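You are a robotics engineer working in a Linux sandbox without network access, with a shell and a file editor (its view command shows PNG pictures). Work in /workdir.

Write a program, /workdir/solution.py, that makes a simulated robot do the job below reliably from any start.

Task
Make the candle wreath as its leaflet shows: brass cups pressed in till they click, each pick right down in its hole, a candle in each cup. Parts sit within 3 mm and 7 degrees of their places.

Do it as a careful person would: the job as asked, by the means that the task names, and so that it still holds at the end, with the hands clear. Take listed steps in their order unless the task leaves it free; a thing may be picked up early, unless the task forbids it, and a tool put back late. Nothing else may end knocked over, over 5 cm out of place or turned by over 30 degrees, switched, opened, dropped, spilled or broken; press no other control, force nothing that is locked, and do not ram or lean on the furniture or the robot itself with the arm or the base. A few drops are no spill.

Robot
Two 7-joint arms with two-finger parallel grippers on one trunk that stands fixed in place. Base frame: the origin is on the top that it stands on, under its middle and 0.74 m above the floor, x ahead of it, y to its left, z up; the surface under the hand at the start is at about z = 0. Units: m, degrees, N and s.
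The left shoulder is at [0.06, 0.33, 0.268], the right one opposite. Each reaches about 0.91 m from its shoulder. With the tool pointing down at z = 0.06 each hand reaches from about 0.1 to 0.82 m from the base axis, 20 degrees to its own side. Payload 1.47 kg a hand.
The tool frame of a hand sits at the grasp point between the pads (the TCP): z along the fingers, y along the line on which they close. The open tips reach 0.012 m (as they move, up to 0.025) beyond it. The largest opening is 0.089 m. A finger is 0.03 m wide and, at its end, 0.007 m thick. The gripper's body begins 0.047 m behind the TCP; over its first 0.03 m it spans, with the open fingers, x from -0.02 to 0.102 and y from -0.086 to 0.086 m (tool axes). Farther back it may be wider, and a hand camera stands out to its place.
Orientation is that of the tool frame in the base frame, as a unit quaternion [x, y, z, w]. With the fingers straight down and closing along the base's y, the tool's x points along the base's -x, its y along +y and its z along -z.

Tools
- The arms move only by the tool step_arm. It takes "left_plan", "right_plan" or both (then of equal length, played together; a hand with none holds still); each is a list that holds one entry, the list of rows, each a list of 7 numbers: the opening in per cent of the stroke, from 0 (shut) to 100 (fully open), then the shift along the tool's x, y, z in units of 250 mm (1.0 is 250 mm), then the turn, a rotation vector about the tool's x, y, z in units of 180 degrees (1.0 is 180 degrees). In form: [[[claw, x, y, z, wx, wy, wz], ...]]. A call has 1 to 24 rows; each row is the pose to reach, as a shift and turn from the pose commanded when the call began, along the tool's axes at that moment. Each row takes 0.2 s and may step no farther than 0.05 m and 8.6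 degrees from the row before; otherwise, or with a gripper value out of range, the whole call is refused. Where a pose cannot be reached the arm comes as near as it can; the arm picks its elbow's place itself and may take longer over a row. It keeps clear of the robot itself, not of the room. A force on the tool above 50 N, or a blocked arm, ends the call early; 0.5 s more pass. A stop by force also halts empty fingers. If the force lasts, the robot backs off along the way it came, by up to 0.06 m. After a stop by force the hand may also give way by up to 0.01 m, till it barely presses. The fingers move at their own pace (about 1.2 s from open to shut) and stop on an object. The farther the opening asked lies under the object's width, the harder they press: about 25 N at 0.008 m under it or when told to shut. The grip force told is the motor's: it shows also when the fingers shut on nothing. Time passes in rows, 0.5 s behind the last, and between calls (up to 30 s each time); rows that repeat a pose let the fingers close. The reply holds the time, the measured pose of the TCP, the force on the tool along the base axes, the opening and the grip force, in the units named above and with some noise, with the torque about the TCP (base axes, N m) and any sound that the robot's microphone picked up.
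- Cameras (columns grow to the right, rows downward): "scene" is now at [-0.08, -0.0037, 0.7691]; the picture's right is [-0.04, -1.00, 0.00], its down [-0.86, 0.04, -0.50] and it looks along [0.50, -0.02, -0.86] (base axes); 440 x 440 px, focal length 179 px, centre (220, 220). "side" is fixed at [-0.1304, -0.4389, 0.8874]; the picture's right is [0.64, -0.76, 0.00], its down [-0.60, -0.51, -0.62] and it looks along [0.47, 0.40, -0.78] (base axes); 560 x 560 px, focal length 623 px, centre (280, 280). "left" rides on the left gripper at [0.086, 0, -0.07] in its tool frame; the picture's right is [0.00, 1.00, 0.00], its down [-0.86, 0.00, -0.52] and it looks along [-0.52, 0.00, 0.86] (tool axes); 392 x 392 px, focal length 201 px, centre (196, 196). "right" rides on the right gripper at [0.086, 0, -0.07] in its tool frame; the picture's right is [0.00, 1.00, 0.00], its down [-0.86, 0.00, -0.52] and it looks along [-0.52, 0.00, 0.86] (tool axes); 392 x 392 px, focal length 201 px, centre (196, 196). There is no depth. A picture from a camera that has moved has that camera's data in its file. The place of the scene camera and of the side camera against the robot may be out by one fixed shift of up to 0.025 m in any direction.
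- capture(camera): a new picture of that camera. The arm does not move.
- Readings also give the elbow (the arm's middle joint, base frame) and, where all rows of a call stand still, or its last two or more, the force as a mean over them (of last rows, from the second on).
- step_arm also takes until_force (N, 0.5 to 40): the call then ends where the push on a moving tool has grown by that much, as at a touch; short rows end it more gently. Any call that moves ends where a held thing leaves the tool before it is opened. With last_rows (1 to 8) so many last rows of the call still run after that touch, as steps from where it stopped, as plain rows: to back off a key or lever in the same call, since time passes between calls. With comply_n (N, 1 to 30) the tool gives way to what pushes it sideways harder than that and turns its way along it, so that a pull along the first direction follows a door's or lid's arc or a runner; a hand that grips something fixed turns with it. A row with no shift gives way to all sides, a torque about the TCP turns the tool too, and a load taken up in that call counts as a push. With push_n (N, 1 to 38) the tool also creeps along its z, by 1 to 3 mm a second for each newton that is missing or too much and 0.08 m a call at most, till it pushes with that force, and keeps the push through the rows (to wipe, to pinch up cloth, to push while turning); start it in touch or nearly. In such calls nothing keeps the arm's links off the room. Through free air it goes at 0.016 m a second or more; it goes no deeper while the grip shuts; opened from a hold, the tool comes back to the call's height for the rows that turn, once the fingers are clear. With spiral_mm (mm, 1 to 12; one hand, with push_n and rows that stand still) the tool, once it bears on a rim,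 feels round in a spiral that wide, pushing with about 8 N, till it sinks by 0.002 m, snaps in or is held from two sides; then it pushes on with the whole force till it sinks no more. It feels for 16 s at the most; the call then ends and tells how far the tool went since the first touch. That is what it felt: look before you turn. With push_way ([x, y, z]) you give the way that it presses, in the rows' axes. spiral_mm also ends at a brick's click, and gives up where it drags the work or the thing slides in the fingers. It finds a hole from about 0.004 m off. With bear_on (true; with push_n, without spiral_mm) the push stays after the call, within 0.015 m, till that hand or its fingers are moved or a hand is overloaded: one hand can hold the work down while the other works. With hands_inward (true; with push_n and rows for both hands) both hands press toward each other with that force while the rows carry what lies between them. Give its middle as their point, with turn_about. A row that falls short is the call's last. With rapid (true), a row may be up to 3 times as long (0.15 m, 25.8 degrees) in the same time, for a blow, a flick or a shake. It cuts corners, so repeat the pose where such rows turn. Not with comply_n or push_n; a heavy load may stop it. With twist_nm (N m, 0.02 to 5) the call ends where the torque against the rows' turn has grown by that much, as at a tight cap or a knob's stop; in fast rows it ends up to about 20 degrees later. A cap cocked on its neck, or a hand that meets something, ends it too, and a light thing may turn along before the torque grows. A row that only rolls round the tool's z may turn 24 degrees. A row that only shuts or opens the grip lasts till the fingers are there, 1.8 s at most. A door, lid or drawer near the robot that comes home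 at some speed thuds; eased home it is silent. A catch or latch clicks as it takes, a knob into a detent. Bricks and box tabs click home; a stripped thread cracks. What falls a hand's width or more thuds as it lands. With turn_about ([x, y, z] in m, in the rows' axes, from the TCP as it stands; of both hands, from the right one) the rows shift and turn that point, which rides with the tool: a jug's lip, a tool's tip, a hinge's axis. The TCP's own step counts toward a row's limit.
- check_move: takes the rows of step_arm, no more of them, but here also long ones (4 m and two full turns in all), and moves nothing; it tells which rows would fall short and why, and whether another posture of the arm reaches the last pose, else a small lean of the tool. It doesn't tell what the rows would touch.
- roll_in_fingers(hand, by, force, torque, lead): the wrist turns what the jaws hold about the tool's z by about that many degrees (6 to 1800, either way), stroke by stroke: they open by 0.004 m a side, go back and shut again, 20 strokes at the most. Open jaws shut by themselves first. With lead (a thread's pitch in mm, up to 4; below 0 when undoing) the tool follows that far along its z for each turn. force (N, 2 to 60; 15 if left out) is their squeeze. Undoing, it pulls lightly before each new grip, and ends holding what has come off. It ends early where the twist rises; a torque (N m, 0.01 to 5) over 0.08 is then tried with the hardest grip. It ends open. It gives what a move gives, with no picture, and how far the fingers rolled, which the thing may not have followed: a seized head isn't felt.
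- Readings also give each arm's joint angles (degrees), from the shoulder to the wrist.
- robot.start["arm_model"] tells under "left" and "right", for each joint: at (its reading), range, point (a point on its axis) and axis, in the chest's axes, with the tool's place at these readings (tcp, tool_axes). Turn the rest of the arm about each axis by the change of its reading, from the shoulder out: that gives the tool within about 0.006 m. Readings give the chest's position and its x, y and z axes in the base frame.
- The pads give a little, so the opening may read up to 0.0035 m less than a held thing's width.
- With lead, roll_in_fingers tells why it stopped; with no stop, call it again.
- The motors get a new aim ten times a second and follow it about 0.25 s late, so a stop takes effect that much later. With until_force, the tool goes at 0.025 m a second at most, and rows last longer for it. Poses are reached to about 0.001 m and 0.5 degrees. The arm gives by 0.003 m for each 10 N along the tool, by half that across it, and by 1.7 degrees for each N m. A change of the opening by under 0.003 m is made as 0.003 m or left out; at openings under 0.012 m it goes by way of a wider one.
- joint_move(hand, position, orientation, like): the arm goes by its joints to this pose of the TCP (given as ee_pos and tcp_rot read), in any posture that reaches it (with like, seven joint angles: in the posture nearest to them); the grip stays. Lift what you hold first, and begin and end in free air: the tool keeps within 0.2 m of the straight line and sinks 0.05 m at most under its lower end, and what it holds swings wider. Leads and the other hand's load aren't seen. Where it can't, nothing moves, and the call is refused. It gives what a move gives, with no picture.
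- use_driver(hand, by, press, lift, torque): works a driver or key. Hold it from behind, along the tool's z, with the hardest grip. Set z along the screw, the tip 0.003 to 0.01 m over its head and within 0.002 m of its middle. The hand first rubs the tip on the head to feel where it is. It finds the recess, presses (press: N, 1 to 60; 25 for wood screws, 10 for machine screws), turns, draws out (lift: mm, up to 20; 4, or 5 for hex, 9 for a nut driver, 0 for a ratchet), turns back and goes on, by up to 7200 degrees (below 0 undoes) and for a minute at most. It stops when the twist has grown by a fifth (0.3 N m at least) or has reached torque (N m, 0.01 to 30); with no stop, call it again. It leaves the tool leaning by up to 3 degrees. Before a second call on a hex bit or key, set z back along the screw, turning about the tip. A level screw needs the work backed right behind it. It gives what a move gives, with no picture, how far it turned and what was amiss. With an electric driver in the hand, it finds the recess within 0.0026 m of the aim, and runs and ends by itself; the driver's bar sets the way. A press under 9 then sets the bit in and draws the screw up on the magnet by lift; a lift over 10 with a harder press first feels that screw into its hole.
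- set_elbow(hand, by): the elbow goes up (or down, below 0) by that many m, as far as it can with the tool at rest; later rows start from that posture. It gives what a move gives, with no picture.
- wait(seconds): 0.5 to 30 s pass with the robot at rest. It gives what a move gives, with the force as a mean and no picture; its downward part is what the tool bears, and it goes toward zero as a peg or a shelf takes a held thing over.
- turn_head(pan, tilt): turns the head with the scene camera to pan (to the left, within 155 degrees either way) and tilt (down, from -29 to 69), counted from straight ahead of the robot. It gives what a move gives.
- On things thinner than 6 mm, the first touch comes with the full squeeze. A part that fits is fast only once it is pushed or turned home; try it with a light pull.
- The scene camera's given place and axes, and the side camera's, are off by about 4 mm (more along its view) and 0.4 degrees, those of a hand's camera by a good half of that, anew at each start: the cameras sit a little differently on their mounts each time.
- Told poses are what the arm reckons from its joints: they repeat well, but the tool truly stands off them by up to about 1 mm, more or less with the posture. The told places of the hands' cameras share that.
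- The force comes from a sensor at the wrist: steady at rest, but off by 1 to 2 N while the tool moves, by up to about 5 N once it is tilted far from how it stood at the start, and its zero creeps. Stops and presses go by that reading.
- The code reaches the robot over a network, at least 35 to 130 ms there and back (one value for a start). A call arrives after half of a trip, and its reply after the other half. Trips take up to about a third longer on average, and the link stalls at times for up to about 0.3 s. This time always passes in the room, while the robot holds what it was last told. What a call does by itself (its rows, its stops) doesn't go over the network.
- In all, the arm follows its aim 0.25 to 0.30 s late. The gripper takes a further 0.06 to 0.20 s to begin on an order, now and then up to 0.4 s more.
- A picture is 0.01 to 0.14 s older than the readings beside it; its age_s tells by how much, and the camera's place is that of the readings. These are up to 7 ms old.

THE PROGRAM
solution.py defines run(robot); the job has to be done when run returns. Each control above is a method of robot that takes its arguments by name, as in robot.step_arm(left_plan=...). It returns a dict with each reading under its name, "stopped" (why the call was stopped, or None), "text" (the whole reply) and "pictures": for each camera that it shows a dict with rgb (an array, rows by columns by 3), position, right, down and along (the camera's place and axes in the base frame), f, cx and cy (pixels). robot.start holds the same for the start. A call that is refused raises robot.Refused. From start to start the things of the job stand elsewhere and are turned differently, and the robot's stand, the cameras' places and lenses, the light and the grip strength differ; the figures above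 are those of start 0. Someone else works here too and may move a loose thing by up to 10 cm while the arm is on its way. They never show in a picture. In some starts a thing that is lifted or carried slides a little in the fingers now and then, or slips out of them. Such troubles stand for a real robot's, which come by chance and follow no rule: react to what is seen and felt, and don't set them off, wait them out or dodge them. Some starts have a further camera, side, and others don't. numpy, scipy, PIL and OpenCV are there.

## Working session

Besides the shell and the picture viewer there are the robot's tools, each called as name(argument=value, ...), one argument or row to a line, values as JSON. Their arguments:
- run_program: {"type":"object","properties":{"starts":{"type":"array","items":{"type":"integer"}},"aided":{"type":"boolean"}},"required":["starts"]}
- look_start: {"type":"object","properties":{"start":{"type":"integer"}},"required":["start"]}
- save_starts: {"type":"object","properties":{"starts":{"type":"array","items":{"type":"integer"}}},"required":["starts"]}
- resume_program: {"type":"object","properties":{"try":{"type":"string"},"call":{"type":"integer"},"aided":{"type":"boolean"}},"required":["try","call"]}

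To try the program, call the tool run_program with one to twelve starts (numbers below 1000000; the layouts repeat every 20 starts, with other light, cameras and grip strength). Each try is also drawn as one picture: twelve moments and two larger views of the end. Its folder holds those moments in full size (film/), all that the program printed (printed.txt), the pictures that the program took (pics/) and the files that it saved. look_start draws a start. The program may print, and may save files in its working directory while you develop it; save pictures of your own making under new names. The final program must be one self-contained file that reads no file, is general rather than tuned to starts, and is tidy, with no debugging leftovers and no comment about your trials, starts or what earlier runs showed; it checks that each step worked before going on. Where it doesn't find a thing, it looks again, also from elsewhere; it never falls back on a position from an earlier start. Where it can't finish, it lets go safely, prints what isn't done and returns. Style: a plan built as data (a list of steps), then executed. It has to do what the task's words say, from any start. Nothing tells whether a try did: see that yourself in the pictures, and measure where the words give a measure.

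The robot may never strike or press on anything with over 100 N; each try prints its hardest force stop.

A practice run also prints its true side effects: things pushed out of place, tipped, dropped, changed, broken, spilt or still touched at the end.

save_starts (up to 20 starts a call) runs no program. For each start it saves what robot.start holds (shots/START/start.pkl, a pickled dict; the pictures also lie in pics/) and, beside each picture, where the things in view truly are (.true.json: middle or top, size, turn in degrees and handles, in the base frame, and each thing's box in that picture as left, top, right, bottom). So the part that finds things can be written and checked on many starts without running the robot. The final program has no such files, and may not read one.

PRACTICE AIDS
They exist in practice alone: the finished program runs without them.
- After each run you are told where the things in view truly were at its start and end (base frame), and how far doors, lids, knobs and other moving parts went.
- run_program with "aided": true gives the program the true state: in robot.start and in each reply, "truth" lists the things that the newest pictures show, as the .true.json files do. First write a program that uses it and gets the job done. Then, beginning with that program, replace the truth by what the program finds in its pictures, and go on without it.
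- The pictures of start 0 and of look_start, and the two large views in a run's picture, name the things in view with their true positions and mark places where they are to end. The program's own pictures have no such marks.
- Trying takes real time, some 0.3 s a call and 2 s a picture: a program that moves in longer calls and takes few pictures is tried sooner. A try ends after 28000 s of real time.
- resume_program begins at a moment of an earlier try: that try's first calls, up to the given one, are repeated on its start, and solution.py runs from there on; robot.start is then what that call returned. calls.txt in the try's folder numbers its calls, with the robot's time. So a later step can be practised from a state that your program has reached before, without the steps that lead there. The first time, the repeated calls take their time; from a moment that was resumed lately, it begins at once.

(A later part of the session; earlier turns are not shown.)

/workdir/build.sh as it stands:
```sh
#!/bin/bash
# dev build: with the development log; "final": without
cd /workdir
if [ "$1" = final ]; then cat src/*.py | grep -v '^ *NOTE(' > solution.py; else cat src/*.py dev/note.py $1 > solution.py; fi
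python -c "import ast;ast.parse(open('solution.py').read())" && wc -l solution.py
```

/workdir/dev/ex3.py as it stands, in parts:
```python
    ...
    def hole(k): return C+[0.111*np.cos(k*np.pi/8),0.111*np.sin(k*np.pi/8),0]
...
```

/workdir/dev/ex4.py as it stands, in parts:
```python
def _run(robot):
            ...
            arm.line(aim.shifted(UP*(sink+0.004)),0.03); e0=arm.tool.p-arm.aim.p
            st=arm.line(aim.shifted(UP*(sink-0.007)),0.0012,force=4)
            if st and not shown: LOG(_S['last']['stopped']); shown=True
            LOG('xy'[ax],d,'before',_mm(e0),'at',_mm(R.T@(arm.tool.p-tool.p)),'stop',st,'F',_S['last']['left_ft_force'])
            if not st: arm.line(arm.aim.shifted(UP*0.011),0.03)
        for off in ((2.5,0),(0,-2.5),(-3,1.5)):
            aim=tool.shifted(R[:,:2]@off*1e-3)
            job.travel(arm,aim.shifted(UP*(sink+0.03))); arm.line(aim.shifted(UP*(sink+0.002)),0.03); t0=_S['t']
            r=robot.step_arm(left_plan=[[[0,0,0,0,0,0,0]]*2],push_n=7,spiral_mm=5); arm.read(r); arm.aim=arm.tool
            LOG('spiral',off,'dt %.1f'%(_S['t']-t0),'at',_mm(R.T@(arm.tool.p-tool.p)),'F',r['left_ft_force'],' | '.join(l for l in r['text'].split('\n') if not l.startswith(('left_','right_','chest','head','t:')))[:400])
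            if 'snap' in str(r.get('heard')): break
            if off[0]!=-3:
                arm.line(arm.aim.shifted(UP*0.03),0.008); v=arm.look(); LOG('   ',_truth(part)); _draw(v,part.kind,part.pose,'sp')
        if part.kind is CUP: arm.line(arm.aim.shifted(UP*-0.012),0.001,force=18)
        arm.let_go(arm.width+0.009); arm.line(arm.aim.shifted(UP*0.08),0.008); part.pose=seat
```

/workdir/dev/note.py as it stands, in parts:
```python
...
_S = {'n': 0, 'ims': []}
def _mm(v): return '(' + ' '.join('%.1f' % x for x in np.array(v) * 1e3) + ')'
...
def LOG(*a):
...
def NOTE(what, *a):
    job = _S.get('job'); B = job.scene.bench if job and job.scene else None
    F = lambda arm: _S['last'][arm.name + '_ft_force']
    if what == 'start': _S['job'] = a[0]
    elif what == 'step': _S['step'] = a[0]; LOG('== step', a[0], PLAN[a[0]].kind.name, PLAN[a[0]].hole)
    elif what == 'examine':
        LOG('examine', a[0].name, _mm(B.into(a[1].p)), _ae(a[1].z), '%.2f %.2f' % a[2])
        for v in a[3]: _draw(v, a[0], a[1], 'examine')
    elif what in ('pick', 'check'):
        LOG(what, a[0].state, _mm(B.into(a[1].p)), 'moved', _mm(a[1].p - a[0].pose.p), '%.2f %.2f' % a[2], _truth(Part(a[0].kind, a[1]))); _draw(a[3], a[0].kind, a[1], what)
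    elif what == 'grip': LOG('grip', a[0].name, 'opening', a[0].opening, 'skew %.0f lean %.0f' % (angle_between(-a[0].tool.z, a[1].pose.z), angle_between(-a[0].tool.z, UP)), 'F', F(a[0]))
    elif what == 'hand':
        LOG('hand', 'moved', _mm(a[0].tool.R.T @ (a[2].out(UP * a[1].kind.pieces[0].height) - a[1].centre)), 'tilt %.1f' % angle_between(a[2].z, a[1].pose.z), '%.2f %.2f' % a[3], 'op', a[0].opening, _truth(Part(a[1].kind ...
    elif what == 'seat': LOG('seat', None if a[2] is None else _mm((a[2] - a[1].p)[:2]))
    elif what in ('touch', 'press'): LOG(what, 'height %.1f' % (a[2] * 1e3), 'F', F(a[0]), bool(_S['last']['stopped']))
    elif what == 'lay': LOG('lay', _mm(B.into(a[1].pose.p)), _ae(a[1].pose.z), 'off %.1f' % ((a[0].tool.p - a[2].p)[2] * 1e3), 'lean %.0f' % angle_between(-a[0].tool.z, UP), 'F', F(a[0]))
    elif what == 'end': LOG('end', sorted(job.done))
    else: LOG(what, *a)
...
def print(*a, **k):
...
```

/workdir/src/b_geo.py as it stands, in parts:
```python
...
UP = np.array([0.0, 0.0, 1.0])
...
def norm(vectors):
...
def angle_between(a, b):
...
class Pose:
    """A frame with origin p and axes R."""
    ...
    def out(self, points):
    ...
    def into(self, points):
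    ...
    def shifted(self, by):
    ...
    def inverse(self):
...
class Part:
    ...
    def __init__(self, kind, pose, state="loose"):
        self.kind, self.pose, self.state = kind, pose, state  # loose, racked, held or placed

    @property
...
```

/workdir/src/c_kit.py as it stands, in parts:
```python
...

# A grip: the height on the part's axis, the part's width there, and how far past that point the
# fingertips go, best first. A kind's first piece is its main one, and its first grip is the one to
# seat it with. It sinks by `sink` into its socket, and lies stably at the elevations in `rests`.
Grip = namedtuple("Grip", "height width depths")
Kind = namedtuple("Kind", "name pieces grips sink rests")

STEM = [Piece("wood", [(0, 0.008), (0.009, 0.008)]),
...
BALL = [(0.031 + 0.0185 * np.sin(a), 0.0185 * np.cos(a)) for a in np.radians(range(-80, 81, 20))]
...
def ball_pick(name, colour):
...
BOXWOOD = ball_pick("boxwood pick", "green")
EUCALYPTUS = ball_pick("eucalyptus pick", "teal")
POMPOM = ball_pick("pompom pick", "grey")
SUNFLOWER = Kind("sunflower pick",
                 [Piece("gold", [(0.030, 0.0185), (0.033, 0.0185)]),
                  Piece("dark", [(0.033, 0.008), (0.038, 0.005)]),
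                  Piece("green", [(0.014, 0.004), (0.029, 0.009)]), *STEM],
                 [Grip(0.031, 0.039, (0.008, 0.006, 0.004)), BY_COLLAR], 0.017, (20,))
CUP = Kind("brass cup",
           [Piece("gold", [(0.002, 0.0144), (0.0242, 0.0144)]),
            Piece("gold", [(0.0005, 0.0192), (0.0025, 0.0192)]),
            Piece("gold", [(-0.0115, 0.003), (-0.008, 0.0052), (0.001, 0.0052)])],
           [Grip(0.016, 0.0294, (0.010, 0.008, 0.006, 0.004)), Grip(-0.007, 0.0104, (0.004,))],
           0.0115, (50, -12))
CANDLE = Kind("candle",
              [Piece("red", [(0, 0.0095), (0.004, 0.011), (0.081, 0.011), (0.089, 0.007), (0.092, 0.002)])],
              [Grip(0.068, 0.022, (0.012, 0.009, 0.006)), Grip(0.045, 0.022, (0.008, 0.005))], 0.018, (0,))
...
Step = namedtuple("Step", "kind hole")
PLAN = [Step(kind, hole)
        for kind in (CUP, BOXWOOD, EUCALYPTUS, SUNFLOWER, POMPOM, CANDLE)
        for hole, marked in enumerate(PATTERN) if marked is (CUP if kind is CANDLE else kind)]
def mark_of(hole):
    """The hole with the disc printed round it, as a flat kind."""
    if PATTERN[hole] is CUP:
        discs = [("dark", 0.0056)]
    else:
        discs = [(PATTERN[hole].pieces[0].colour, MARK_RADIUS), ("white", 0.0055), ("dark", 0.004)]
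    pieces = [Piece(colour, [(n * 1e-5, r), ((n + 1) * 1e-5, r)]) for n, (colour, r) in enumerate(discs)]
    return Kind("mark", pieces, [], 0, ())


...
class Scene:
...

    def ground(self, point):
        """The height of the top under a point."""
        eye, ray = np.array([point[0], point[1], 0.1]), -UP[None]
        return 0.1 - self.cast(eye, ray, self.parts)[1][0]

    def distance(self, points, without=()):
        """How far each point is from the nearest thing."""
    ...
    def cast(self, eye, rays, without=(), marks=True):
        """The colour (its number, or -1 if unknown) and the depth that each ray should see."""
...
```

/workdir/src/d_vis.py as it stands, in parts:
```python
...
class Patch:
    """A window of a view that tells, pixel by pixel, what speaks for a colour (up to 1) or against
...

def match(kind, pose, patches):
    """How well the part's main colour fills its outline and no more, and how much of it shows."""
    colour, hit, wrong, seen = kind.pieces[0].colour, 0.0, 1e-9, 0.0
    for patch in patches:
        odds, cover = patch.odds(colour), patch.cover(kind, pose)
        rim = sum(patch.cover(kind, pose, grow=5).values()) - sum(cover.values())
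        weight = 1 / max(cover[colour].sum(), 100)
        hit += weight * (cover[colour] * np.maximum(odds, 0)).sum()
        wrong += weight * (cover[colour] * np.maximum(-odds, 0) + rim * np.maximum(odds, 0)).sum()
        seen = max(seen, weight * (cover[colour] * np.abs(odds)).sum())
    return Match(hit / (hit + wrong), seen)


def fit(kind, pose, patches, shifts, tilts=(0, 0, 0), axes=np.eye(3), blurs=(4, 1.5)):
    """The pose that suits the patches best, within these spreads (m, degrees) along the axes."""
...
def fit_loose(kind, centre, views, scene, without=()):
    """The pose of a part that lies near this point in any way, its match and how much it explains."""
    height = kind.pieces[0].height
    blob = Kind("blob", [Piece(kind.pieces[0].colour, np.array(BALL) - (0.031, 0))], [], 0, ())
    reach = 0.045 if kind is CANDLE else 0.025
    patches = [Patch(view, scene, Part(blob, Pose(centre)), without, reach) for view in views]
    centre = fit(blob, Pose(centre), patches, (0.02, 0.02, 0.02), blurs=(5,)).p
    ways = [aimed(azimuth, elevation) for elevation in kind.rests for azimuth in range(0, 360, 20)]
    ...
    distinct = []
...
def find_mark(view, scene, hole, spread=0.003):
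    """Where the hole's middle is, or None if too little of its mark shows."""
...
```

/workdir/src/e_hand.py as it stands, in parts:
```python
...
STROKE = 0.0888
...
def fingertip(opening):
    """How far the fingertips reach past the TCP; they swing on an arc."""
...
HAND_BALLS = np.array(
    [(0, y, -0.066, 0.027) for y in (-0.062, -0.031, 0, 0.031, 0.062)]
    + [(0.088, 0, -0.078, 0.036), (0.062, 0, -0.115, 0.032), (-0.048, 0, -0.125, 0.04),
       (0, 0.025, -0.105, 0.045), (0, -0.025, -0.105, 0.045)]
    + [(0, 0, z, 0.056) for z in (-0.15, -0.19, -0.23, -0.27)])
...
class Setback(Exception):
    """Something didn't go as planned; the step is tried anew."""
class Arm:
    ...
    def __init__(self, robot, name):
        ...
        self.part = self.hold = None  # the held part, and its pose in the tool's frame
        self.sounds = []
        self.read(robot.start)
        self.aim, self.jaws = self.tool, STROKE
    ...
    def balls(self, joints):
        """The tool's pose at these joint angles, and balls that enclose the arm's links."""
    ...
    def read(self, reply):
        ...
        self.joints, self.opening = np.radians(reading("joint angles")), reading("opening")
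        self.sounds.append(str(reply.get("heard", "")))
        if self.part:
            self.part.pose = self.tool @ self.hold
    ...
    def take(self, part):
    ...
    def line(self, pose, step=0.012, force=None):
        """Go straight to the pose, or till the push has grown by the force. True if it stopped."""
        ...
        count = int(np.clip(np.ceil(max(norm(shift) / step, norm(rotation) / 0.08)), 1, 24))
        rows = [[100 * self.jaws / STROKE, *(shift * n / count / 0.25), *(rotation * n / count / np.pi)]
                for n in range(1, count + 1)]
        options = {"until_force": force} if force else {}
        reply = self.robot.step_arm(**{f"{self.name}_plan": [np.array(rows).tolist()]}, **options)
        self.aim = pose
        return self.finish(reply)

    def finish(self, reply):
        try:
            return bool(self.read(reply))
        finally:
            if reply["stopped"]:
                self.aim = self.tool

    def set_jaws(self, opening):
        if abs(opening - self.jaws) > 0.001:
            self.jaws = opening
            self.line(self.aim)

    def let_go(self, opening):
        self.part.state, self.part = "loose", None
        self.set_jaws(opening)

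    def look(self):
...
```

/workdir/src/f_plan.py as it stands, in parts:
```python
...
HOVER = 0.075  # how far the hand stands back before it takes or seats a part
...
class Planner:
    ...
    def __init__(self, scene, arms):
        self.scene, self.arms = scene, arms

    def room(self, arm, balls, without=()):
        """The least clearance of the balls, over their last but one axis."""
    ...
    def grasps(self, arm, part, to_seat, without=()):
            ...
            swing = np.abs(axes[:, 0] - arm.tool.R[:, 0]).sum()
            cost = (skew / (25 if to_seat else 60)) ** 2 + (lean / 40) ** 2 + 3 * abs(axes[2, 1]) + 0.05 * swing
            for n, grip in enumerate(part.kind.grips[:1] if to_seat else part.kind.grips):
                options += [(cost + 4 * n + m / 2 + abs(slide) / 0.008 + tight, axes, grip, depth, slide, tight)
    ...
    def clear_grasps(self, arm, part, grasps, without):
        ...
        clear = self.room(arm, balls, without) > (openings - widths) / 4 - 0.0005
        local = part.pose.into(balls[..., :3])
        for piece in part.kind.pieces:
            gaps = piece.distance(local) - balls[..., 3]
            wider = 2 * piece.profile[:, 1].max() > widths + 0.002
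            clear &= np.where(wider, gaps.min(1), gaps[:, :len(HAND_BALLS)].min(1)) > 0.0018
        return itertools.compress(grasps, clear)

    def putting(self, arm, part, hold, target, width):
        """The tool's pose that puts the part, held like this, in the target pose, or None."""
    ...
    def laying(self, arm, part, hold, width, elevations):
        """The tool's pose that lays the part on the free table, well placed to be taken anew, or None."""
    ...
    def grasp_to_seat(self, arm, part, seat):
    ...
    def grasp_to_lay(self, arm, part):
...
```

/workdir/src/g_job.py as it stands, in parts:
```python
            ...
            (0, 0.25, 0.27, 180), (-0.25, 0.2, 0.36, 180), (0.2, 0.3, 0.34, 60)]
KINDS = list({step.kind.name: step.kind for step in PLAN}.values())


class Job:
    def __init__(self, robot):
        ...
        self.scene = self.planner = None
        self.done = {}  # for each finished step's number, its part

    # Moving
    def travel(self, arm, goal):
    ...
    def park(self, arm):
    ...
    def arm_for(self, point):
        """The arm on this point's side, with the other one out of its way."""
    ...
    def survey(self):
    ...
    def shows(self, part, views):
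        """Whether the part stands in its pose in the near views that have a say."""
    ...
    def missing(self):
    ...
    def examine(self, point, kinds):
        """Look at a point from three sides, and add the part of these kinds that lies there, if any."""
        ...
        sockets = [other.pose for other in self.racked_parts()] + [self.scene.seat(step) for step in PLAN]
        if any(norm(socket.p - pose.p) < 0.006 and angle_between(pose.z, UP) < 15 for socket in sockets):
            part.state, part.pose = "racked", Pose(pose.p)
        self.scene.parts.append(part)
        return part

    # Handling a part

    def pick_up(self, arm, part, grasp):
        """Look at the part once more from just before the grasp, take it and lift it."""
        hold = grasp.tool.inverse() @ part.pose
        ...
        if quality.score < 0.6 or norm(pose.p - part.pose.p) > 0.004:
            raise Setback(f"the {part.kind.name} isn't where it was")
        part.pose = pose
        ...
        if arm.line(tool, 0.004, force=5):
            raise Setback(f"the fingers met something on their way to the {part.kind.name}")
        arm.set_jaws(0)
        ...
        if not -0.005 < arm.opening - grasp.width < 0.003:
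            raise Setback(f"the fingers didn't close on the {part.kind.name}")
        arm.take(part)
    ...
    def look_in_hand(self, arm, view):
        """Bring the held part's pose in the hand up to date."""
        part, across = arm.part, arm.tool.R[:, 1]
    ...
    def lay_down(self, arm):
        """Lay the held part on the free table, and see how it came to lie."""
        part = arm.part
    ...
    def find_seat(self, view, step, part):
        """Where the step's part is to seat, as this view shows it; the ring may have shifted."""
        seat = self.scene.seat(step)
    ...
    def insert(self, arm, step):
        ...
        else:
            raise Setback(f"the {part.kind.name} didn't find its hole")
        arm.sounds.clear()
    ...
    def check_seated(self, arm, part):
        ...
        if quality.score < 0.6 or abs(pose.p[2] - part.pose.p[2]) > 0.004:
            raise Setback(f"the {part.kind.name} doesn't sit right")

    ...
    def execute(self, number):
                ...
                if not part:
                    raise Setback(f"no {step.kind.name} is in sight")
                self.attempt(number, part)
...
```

View /workdir/runs/006_start0/fits0.png

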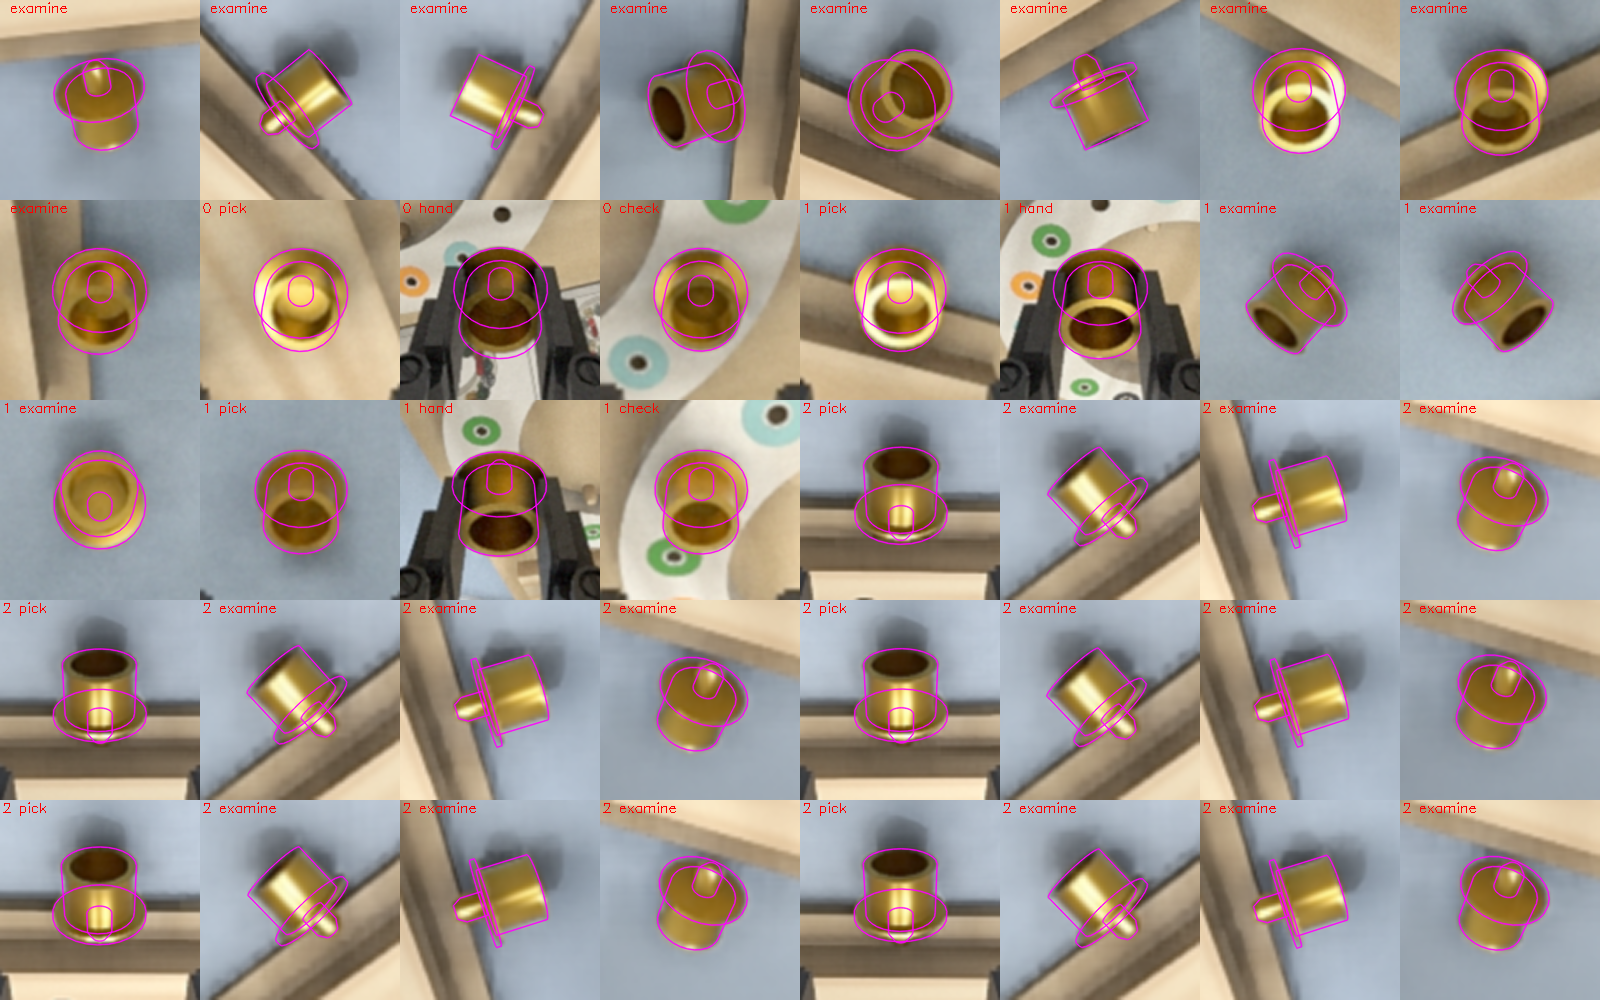

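```bash
cd /workdir; cp -r src src_v1; python - <<'EOF'
import re
def sub(f,a,b,n=1):
    s=open(f).read(); assert s.count(a)>=1,(f,a); open(f,'w').write(s.replace(a,b) if n==0 else s.replace(a,b,n))
# kit
sub('src/c_kit.py','0.0115, (50, -12))','0.0115, (44, -12))')
sub('src/c_kit.py','''    def ground(self, point):
        """The height of the top under a point."""
        eye, ray = np.array([point[0], point[1], 0.1]), -UP[None]
        return 0.1 - self.cast(eye, ray, self.parts)[1][0]

''','')
# hand
sub('src/e_hand.py','''        self.sounds = []
''','''        self.heard = ""  # the last sound
''')
sub('src/e_hand.py','''        self.sounds.append(str(reply.get("heard", "")))
''','''        self.heard = str(reply.get("heard") or self.heard)
''')
sub('src/e_hand.py','''        rows = [[100 * self.jaws / STROKE, *(shift * n / count / 0.25), *(rotation * n / count / np.pi)]
                for n in range(1, count + 1)]
        options = {"until_force": force} if force else {}
        reply = self.robot.step_arm(**{f"{self.name}_plan": [np.array(rows).tolist()]}, **options)
        self.aim = pose
        return self.finish(reply)
''','''        options = {"until_force": force} if force else {}
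        reply = self.play([(shift * n / count, rotation * n / count) for n in range(1, count + 1)], **options)
        self.aim = pose
        return self.finish(reply)

    def bear_down(self, wiggle=0.0, **options):
        """Push straight down lightly, while the tool goes twice round a level circle of this radius."""
        angles = np.linspace(0, 4 * np.pi, 15 if wiggle else 1)
        circle = [wiggle * np.array([np.cos(angle), np.sin(angle), 0]) for angle in angles]
        moves = [(shift @ self.aim.R, np.zeros(3)) for shift in [*circle, 0 * UP, 0 * UP]]
        reply = self.play(moves, push_n=7, push_way=(-UP @ self.aim.R).tolist(), **options)
        try:
            self.read(reply)
        finally:
            self.aim = self.tool

    def play(self, moves, **options):
        rows = [[100 * self.jaws / STROKE, *(shift / 0.25), *(rotation / np.pi)] for shift, rotation in moves]
        return self.robot.step_arm(**{f"{self.name}_plan": [np.array(rows).tolist()]}, **options)
''')
# planner
sub('src/f_plan.py','''        self.scene, self.arms = scene, arms
''','''        self.scene, self.arms = scene, arms
        self.failed = []  # tool poses in which a grasp went wrong
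''')
sub('src/f_plan.py','''            cost = (skew / (25 if to_seat else 60)) ** 2 + (lean / 40) ** 2 + 3 * abs(axes[2, 1]) + 0.05 * swing
''','''            cost = abs(skew) / (15 if to_seat else 60) + (lean / 40) ** 2 + 3 * abs(axes[2, 1]) + 0.05 * swing
            cost += 3 * sum(norm(pose.p - part.centre) < 0.03 and abs(pose.R[:, 1] @ axes[:, 1]) > 0.93
                            and pose.z @ axes[:, 2] > 0.97 for pose in self.failed)
''')
sub('src/f_plan.py','''        local = part.pose.into(balls[..., :3])
        for piece in part.kind.pieces:
            gaps = piece.distance(local) - balls[..., 3]
            wider = 2 * piece.profile[:, 1].max() > widths + 0.002
            clear &= np.where(wider, gaps.min(1), gaps[:, :len(HAND_BALLS)].min(1)) > 0.0018
        return itertools.compress(grasps, clear)
''','''        body = balls[:, :len(HAND_BALLS)]
        clear &= (part.distance(body[..., :3]) - body[..., 3]).min(1) > 0.002
        x, y, z = np.array([grasp.tool.into(part.points) for grasp in grasps]).T
        pinched = (abs(x) < 0.0175) & (abs(y) > widths / 2 + 0.0005) & (z < fingertip(widths) + 0.002)
        return itertools.compress(grasps, clear & ~pinched.any(0))
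''')
EOF
cat > /tmp/tail.py <<'EOF'
    # Handling a part

    def pick_up(self, arm, part, grasp):
        """Look at the part once more from just before the grasp, take it and lift it."""
        hold = grasp.tool.inverse() @ part.pose
        self.travel(arm, grasp.tool.shifted(-grasp.tool.z * HOVER))
        arm.set_jaws(grasp.opening)
        patches = [Patch(arm.look(), self.scene, part)]
        spreads = ((0.0015, 0.0015, 0), (0, 0, 0)) if part.state == "racked" else ((0.001, 0.001, 0.0004), (1, 1, 1))
        pose = fit(part.kind, part.pose, patches, *spreads)
        quality = match(part.kind, pose, patches)
        NOTE("pick", part, pose, quality, patches[0].view)
        self.planner.failed.append(grasp.tool)
        if quality.score < 0.6 or norm(pose.p - part.pose.p) > 0.004:
            raise Setback(f"the {part.kind.name} isn't where it was")
        part.pose = pose
        tool = Pose(pose.p - grasp.tool.R @ hold.p, grasp.tool.R)
        arm.line(tool.shifted(-tool.z * 0.045))
        if arm.line(tool, 0.004, force=5):
            raise Setback(f"the fingers met something on their way to the {part.kind.name}")
        arm.set_jaws(0)
        NOTE("grip", arm, part)
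        if not -0.005 < arm.opening - grasp.width < 0.003:
            raise Setback(f"the fingers didn't close on the {part.kind.name}")
        self.planner.failed.pop()
        lift = 0.085 if part.state == "racked" else 0.06
        arm.take(part)
        arm.hold.p[1] -= (arm.hold.out(UP * part.kind.pieces[0].height))[1] * 0.8  # the jaws centre it
        arm.line(arm.aim.shifted(UP * lift), 0.008)

    def look_in_hand(self, arm, view):
        """Bring the held part's pose in the hand up to date."""
        part, across = arm.part, arm.tool.R[:, 1]
        axes = np.column_stack([np.cross(across, UP), across, UP])
        patches = [Patch(view, self.scene, part)]
        pose = fit(part.kind, part.pose, patches, (0.0005, 0.0004, 0.004), (1, 2, 0), axes)
        quality = match(part.kind, pose, patches)
        NOTE("hand", arm, part, pose, quality, view)
        if quality.score > 0.5 and quality.seen > 0.2:
            part.pose, arm.hold = pose, arm.tool.inverse() @ pose

    def lay_down(self, arm):
        """Lay the held part on the free table, and see how it came to lie."""
        part = arm.part
        tool = self.planner.laying(arm, part, arm.hold, arm.width, [*part.kind.rests, 40, 65])
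        if not tool:
            raise Setback(f"there is no place to lay the {part.kind.name}")
        self.travel(arm, tool.shifted(UP * 0.05))
        if not arm.line(tool.shifted(UP * 0.012), 0.004, force=4):
            arm.line(tool.shifted(UP * -0.008), 0.001, force=2.5)
        NOTE("lay", arm, part, tool)
        arm.let_go(arm.width + 0.012)
        arm.line(arm.aim.shifted(-tool.z * HOVER), 0.008)
        self.scene.parts.remove(part)
        self.examine(part.centre, [part.kind])

    def find_seat(self, view, step):
        """Where the step's part is to seat, as this view shows it; the ring may have shifted."""
        seat = self.scene.seat(step)
        if step.kind is CANDLE:
            cup = self.done[Step(CUP, step.hole)]
            patches = [Patch(view, self.scene, cup)]
            pose = fit(CUP, cup.pose, patches, (0.003, 0.003, 0))
            point = pose.p if match(CUP, pose, patches).score > 0.6 else None
        else:
            point = find_mark(view, self.scene, step.hole)
        NOTE("seat", step, seat, point, view)
        if point is not None and norm((point - seat.p)[:2]) < 0.008:
            self.scene.ring = self.scene.ring.shifted((point - seat.p) * (1, 1, 0))
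            for other, part in self.done.items():
                part.pose = self.scene.seat(other)
        return self.scene.seat(step)

    def line_up(self, arm, step):
        """Bring the held part over its hole, and see how both stand. Gives the tool's pose that seats it."""
        tool = self.planner.putting(arm, arm.part, arm.hold, self.scene.seat(step), arm.width)
        if not tool:
            raise Setback(f"there is no room to seat the {step.kind.name}")
        self.travel(arm, tool.shifted(UP * (HOVER + 0.01)))
        view = arm.look()
        self.look_in_hand(arm, view)
        seat = self.find_seat(view, step)
        upright = Rotation.align_vectors([UP], [arm.part.pose.z])[0].as_matrix() @ arm.tool.R
        return Pose(seat.p - upright @ arm.hold.p, upright)

    def feel_in(self, arm, tool):
        """Lower the held part; while it stands on the rim, feel round for the hole. True if it is in."""
        sink = arm.part.kind.sink
        if not arm.line(tool.shifted(UP * (sink + 0.006)), force=6):
            arm.line(tool.shifted(UP * -0.008), 0.0013, force=5)
        NOTE("touch", arm, tool)
        for height, search in [(0.3 * sink, {"wiggle": 0.0013}), (0.6 * sink, {"spiral_mm": 5})]:
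            if height < (arm.tool.p - tool.p)[2] < sink + 0.012:
                arm.bear_down(**search)
                NOTE(*search, arm, tool)
        return (arm.tool.p - tool.p)[2] < 0.6 * sink

    def insert(self, arm, step):
        """Put the held part in its hole, press a cup till it clicks, and let go."""
        part, arm.heard = arm.part, ""
        for _ in range(3):
            tool = self.line_up(arm, step)
            if self.feel_in(arm, tool):
                break
            arm.line(arm.aim.shifted(UP * 0.06), 0.008)
        else:
            raise Setback(f"the {part.kind.name} didn't find its hole")
        for force in (18, 30):
            if "pop" in arm.heard or step.kind is CUP and "snap" not in arm.heard:
                arm.line(arm.aim.shifted(UP * -0.016), 0.001, force=force)
                NOTE("press", arm, tool)
        arm.let_go(arm.width + 0.009)
        part.pose = self.scene.seat(step)
        arm.line(arm.aim.shifted(-tool.z * HOVER), 0.008)

    def is_seated(self, arm, part):
        if part.kind is CUP and "snap" in arm.heard:
            return True
        patches = [Patch(arm.look(), self.scene, part)]
        pose = fit(part.kind, part.pose, patches, (0.0005, 0.0005, 0.005))
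        quality = match(part.kind, pose, patches)
        NOTE("check", part, pose, quality, patches[0].view)
        return quality.score > 0.6 and abs(pose.p[2] - part.pose.p[2]) < 0.005

    def lay_aside(self, part):
        arm = self.arm_for(part.centre)
        grasp = self.planner.grasp_to_lay(arm, part)
        if not grasp:
            raise Setback(f"there is no way to take the {part.kind.name}")
        self.pick_up(arm, part, grasp)
        self.lay_down(arm)

    # Carrying out the plan

    def clear_hands(self):
        """After a setback: draw the hands back, and lay down what they still hold."""
        for arm in self.arms:
            if arm.part and arm.opening < arm.width - 0.006:
                arm.part.state, arm.part = "loose", None
            if not arm.part and arm.jaws == 0:
                arm.set_jaws(arm.opening + 0.009)
            if arm.tool.p[2] < 0.13:
                arm.line(arm.aim.shifted((UP if arm.part else -arm.tool.z) * 0.06), 0.008, force=10)
            if arm.part:
                self.lay_down(arm)

    def recover(self):
        """Free the hands, and find the part again that was last dealt with."""
        self.clear_hands()
        part, self.in_work = self.in_work, None
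        if part in self.scene.parts:
            self.scene.parts.remove(part)
        if self.missing():
            self.search(part.centre if part else self.scene.bench.p)

    def attempt(self, step):
        """Bring a part home, or at least into a pose from which that can be done."""
        seat = self.scene.seat(step)
        free = [part for part in self.scene.parts if part.kind is step.kind and part.state != "placed"]
        if not free:
            raise Setback(f"no {step.kind.name} is in sight")
        self.in_work = part = min(free, key=lambda part: norm(part.centre - seat.p))
        arm = self.arm_for(part.centre)
        grasp = part.state != "unsure" and self.planner.grasp_to_seat(arm, part, seat)
        if grasp:
            self.pick_up(arm, part, grasp)
            self.insert(arm, step)
            if not self.is_seated(arm, part):
                raise Setback(f"the {part.kind.name} doesn't sit right")
            part.state, self.done[step] = "placed", part
        else:
            self.lay_aside(part)

    def execute(self, step):
        if step.kind is CANDLE and Step(CUP, step.hole) not in self.done:
            return
        troubled = False
        for _ in range(TRIES):
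            try:
                if troubled:
                    self.recover()
                troubled = False
                self.attempt(step)
            except (Setback, self.robot.Refused) as trouble:
                print(f"Hole {step.hole}: {trouble}.")
                troubled = True
            if step in self.done:
                return
        self.stand_clear()

    def stand_clear(self):
        """Leave both hands empty and out of the way, as far as that can be done."""
        for action in [self.clear_hands] * 2 + [lambda arm=arm: self.park(arm) for arm in self.arms]:
            try:
                action()
            except (Setback, self.robot.Refused) as trouble:
                print(f"While standing clear: {trouble}.")


def run(robot):
    job = Job(robot)
    NOTE("start", job)
    try:
        job.survey()
    except (Setback, robot.Refused) as trouble:
        print(f"Nothing is done: {trouble}.")
        return
    for step in PLAN:
        NOTE("step", step)
        job.execute(step)
    job.stand_clear()
    for step in PLAN:
        if step not in job.done:
            print(f"Not done: the {step.kind.name} at hole {step.hole}.")
    NOTE("end")
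EOF
python - <<'EOF'
s=open('/workdir/src/g_job.py').read()
s=s[:s.index('    # Handling a part')]+open('/tmp/tail.py').read()
s=s.replace('''        self.done = {}  # for each finished step's number, its part
''','''        self.done = {}  # the part of each finished step
        self.in_work = None
''').replace('''KINDS = list({step.kind.name: step.kind for step in PLAN}.values())
''','''TRIES = 8  # for each step
''')
open('/workdir/src/g_job.py','w').write(s)
EOF
grep -n "namedtuple" src/*.py
```

```text
src/a_head.py:8:from collections import namedtuple
src/c_kit.py:6:Grip = namedtuple("Grip", "height width depths")
src/c_kit.py:7:Kind = namedtuple("Kind", "name pieces grips sink rests")
src/c_kit.py:52:Step = namedtuple("Step", "kind hole")
src/d_vis.py:21:Match = namedtuple("Match", "score seen")
src/f_plan.py:3:Grasp = namedtuple("Grasp", "tool width opening cost")
```

```bash
cd /workdir; python - <<'EOF'
def sub(f,a,b,n=1):
    s=open(f).read(); assert s.count(a)>=1,(f,a); open(f,'w').write(s.replace(a,b,n))
sub('src/c_kit.py','''# A grip: the height on the part's axis, the part's width there, and how far past that point the
# fingertips go, best first. A kind's first piece is its main one, and its first grip is the one to
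# seat it with. It sinks by `sink` into its socket, and lies stably at the elevations in `rests`.
Grip = namedtuple("Grip", "height width depths")
Kind = namedtuple("Kind", "name pieces grips sink rests")
''','''class Kind:
    """A kind of part. Its first piece is its main one, and its first grip is the one to seat it
    with. It sinks by `sink` into its socket, and lies stably at the elevations in `rests`."""

    def __init__(self, name, pieces, grips=(), sink=0, rests=()):
        self.name, self.pieces, self.grips, self.sink, self.rests = name, pieces, grips, sink, rests
        self.colour = pieces[0].colour


# The height on the part's axis, its width there, and how far past that point the fingertips may go.
Grip = namedtuple("Grip", "height width depths")
''')
sub('src/c_kit.py','''Step = namedtuple("Step", "kind hole")
PLAN = [Step(kind, hole)
        for kind in (CUP, BOXWOOD, EUCALYPTUS, SUNFLOWER, POMPOM, CANDLE)
''','''KINDS = (CUP, BOXWOOD, EUCALYPTUS, SUNFLOWER, POMPOM, CANDLE)  # in the leaflet's order
Step = namedtuple("Step", "kind hole")
PLAN = [Step(kind, hole) for kind in KINDS
''')
sub('src/c_kit.py','Kind("mark", pieces, [], 0, ())','Kind("mark", pieces)')
sub('src/d_vis.py','(0.031, 0))], [], 0, ())','(0.031, 0))])')
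import glob
for f in glob.glob('src/*.py'):
    s=open(f).read().replace('.pieces[0].colour','.colour'); open(f,'w').write(s)
sub('dev/note.py',"""    elif what == 'step': _S['step'] = a[0]; LOG('== step', a[0], PLAN[a[0]].kind.name, PLAN[a[0]].hole)""","""    elif what == 'step': _S['step'] = PLAN.index(a[0]); LOG('== step', _S['step'], a[0].kind.name, a[0].hole)""")
sub('dev/note.py',"""    elif what in ('touch', 'press'): LOG(what, 'height %.1f' % (a[2] * 1e3), 'F', F(a[0]), bool(_S['last']['stopped']))""","""    elif what in ('touch', 'press', 'wiggle', 'spiral_mm'): LOG(what, 'at', _mm(a[0].tool.p - a[1].p), 'F', F(a[0]), bool(_S['last']['stopped']))""")
sub('dev/note.py',"LOG('end', sorted(job.done))","LOG('end', len(job.done))")
EOF
cat dev/ds.py | head -40; cat dev/t15.py | head -40
```

```text
import glob,pickle,sys,time,numpy as np,cv2
sys.path.insert(0,'/workdir'); sys.path.insert(0,'/workdir/dev')
from mont import mont
np.set_printoptions(precision=2,suppress=True,linewidth=170)
def load(*names):
    g={}
    exec(''.join(open(f).read() for f in sorted(glob.glob('/workdir/src/*.py')) if f.split('/')[-1][0] in names[0]),g)
    return g
FILES=sorted(glob.glob('/workdir/runs/00[34]*/log.pkl'))
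def draw(view,kind,pose,half=None,size=300):
    c=view.project(pose.out(np.array([0,0,kind.pieces[0].height*0.6]))); dist=np.linalg.norm(pose.p-view.camera.p)
    half=half or int((0.07 if kind.name=='candle' else 0.042)*view.focal/dist); m=np.round(c)
    im=cv2.getRectSubPix(view.rgb,(2*half+1,2*half+1),(float(m[0]),float(m[1]))); k=size/(2*half+1)
    im=cv2.resize((255*np.clip(im/255.,0,1)**0.7).astype(np.uint8),(size,size),interpolation=cv2.INTER_CUBIC)
    for pc in kind.pieces:
        uv=(view.project(pose.out(pc.points))-m+half+.5)*k-.5
        cv2.polylines(im,[cv2.convexHull((uv*16).astype(np.int32))],True,(255,0,255),1,cv2.LINE_AA,4)
    return im
def azel(z): return round(np.degrees(np.arctan2(z[1],z[0]))),round(np.degrees(np.arcsin(np.clip(z[2],-1,1))),1)
from ds import *
globals().update(G:=load('abcde'))
ims=[]
for f in FILES[int(sys.argv[1]):int(sys.argv[2])]:
  D=pickle.load(open(f,'rb')); C=D['C']
  for h,s in (('left',1),('right',-1)):
    e,w,p,R=D['cal2'][h]; sc=Scene(Pose(p,R)); t=time.time()
    V={tag:[View(l['pic'],e,w,hand_boxes(Pose(l['p'],l['R']),STROKE)) for l in D['log'] if l['tag']==tag and l['hand']==h] for tag in ('rack','cups')}
    o=''; missing=[]
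    for kind,q in RACK:
        part=Part(kind,Pose(sc.bench.out(np.array(q)*(1,s,1))),'racked')
        m=[match(kind,part.pose,[Patch(v,sc,part)]) for v in V['rack']]
        o+=' '+kind.name[:3]+' '+','.join('%.1f'%x.score for x in m)
        if max(x.score*(x.seen>0.4) for x in m)>0.5: sc.parts.append(part)
        else: missing.append(kind)
    print(f[14:25],h[0],o,round(time.time()-t,1))
    for kind,q in RACK: sc.parts.append(Part(kind,Pose(sc.bench.out(np.array(q)*(1,-s,1))),'racked'))
    for col in ('gold','green','teal','grey','red'):
        B=[b-C for v in V['rack'] for b in blobs(Patch(v,sc),col,sc)]
        if B: print('   blobs',col,[tuple(int(x) for x in b*1000) for b in B])
    for kind in missing:
        B=[b for v in V['rack'] for b in blobs(Patch(v,sc),kind.pieces[0].colour,sc) if (abs(b[1]-C[1])>0.3)==(kind is CUP) and s*(b[1]-C[1])>0]
        if not B: print('none'); continue
        views=V['cups'][0::2] if kind is CUP else V['rack']; t=time.time()
        pose,m=fit_loose(kind,B[0],views,sc); part=Part(kind,pose)
        print('   ',kind.name,(pose.p-C)*1e3,azel(pose.z),'%.2f %.2f'%m,'low %.1f'%(sc.distance(part.points).min()*1e3),round(time.time()-t,1))
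        for other in (CUP,SUNFLOWER):
            if other is not kind and kind.pieces[0].colour=='gold': print('       as',other.name,'%.2f %.2f'%fit_loose(other,B[0],views,sc)[1])
        if kind is CUP:
            p2,m=fit_loose(kind,B[0],V['cups'][1::2],sc); print('       2 views',(p2.p-pose.p)*1e3,angle_between(p2.z,pose.z).round(1))
        sc.parts.append(part); ims+=[draw(v,kind,pose,size=200) for v in views]
mont(ims,'v/a.png',9,200)
```

View /workdir/runs/006_start0/fits1.png

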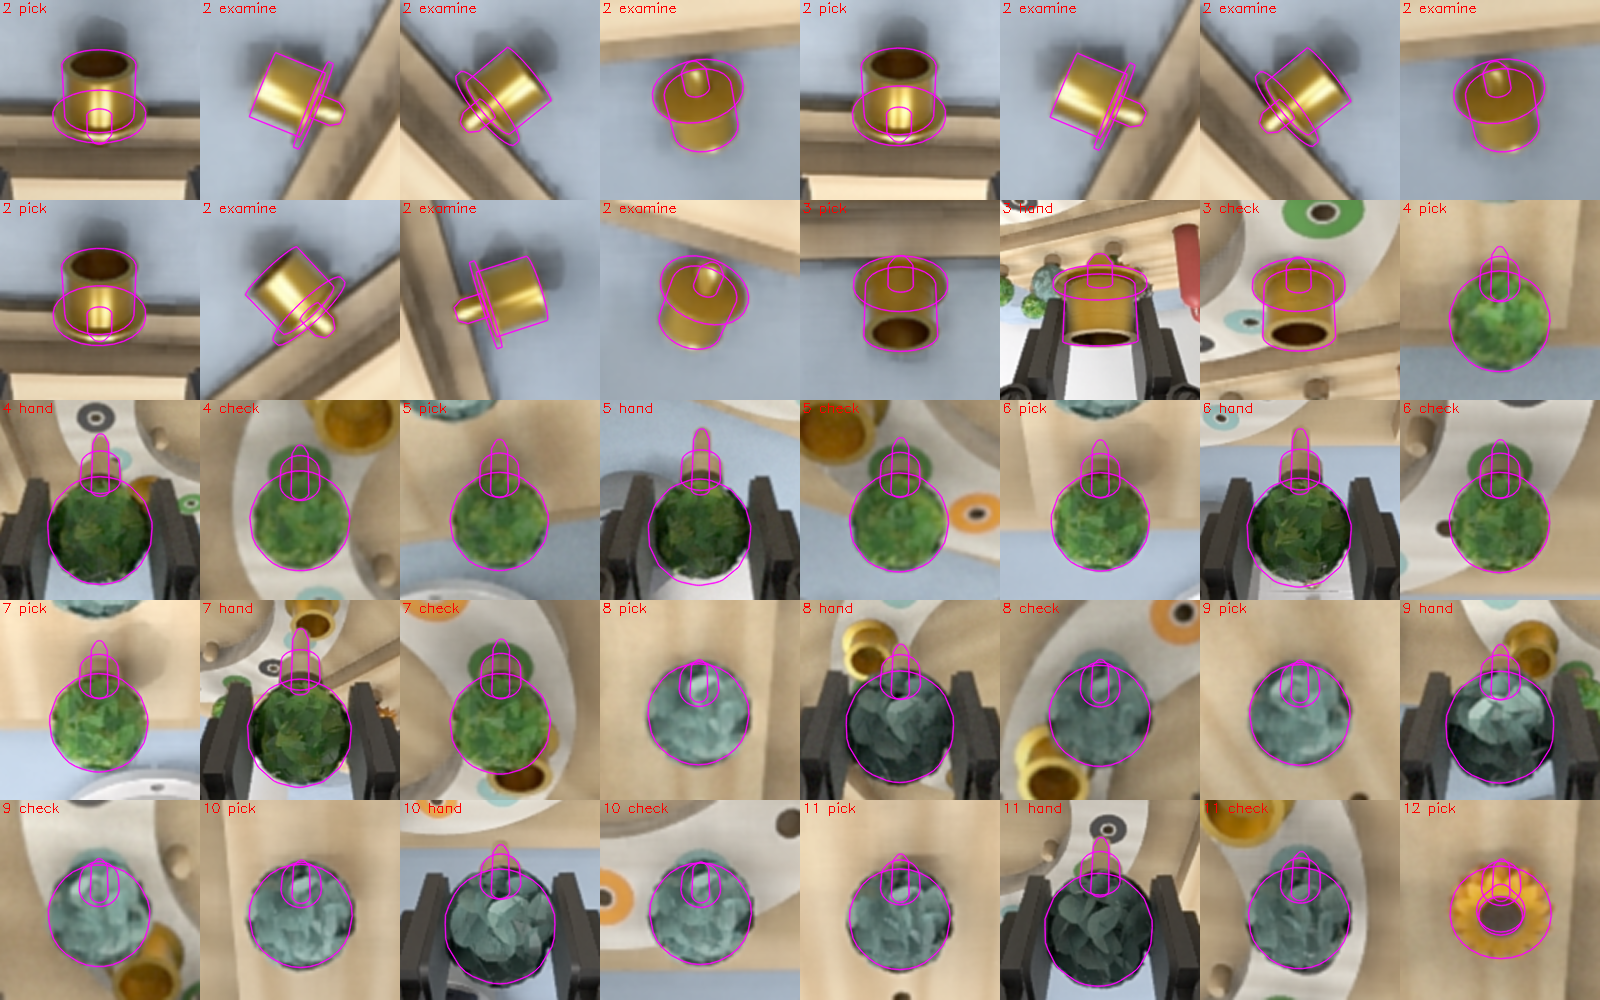

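```bash
cd /workdir; python - <<'EOF'
def sub(f,a,b,n=1):
    s=open(f).read(); assert s.count(a)>=1,(f,a); open(f,'w').write(s.replace(a,b,n))
sub('src/c_kit.py','self.colour = pieces[0].colour','self.colour = pieces[0].colour') if 'self.colour = pieces[0].colour' in open('src/c_kit.py').read() else print(open('src/c_kit.py').read()[:700])
sub('src/d_vis.py','''def match(kind, pose, patches):
    """How well the part's main colour fills its outline and no more, and how much of it shows."""
    colour, hit, wrong, seen = kind.colour, 0.0, 1e-9, 0.0
''','''def match(kind, pose, patches, colour=None):
    """How well the part's (main) colour fills its outline and no more, and how much of it shows."""
    colour, hit, wrong, seen = colour or kind.colour, 0.0, 1e-9, 0.0
''')
sub('src/g_job.py','''        if any(norm(socket.p - pose.p) < 0.006 and angle_between(pose.z, UP) < 15 for socket in sockets):
            part.state, part.pose = "racked", Pose(pose.p)
''','''        above = [part.centre - socket.out(UP * kind.pieces[0].height) for socket in sockets]
        gap = min(above, key=norm)
        if norm(gap) < 0.006 and (kind.pieces[0].profile is BALL or angle_between(pose.z, UP) < 15):
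            part.state, part.pose = "racked", Pose(part.centre - UP * kind.pieces[0].height)
        elif kind.pieces[0].profile is BALL:
            stem = match(kind, pose, [Patch(view, self.scene, part) for view in views], "wood")
            NOTE("stem", stem)
            part.state = "loose" if stem.score > 0.6 and stem.seen > 0.4 else "unsure"
''')
sub('src/g_job.py','''        above = [part.centre - socket.out(UP * kind.pieces[0].height) for socket in sockets]
        gap = min(above, key=norm)
        if norm(gap) < 0.006 and (kind.pieces[0].profile is BALL or angle_between(pose.z, UP) < 15):
            part.state, part.pose = "racked", Pose(part.centre - UP * kind.pieces[0].height)
        elif kind.pieces[0].profile is BALL:
''','''        upright = Pose(part.centre - UP * kind.pieces[0].height)
        if any(norm(socket.p - upright.p) < 0.006 for socket in sockets) \\
                and (kind in BALL_PICKS or angle_between(pose.z, UP) < 15):
            part.state, part.pose = "racked", upright
        elif kind in BALL_PICKS:
''')
sub('src/c_kit.py','''POMPOM = ball_pick("pompom pick", "grey")
''','''POMPOM = ball_pick("pompom pick", "grey")
BALL_PICKS = (BOXWOOD, EUCALYPTUS, POMPOM)
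''')
sub('src/b_geo.py','''        self.kind, self.pose, self.state = kind, pose, state  # loose, racked, held or placed
''','''        self.kind, self.pose = kind, pose
        self.state = state  # loose, unsure (which way it points), racked, held or placed
''')
EOF
./build.sh; python -m pyflakes solution.py 2>/dev/null | head
```

```text
1349 solution.py
```

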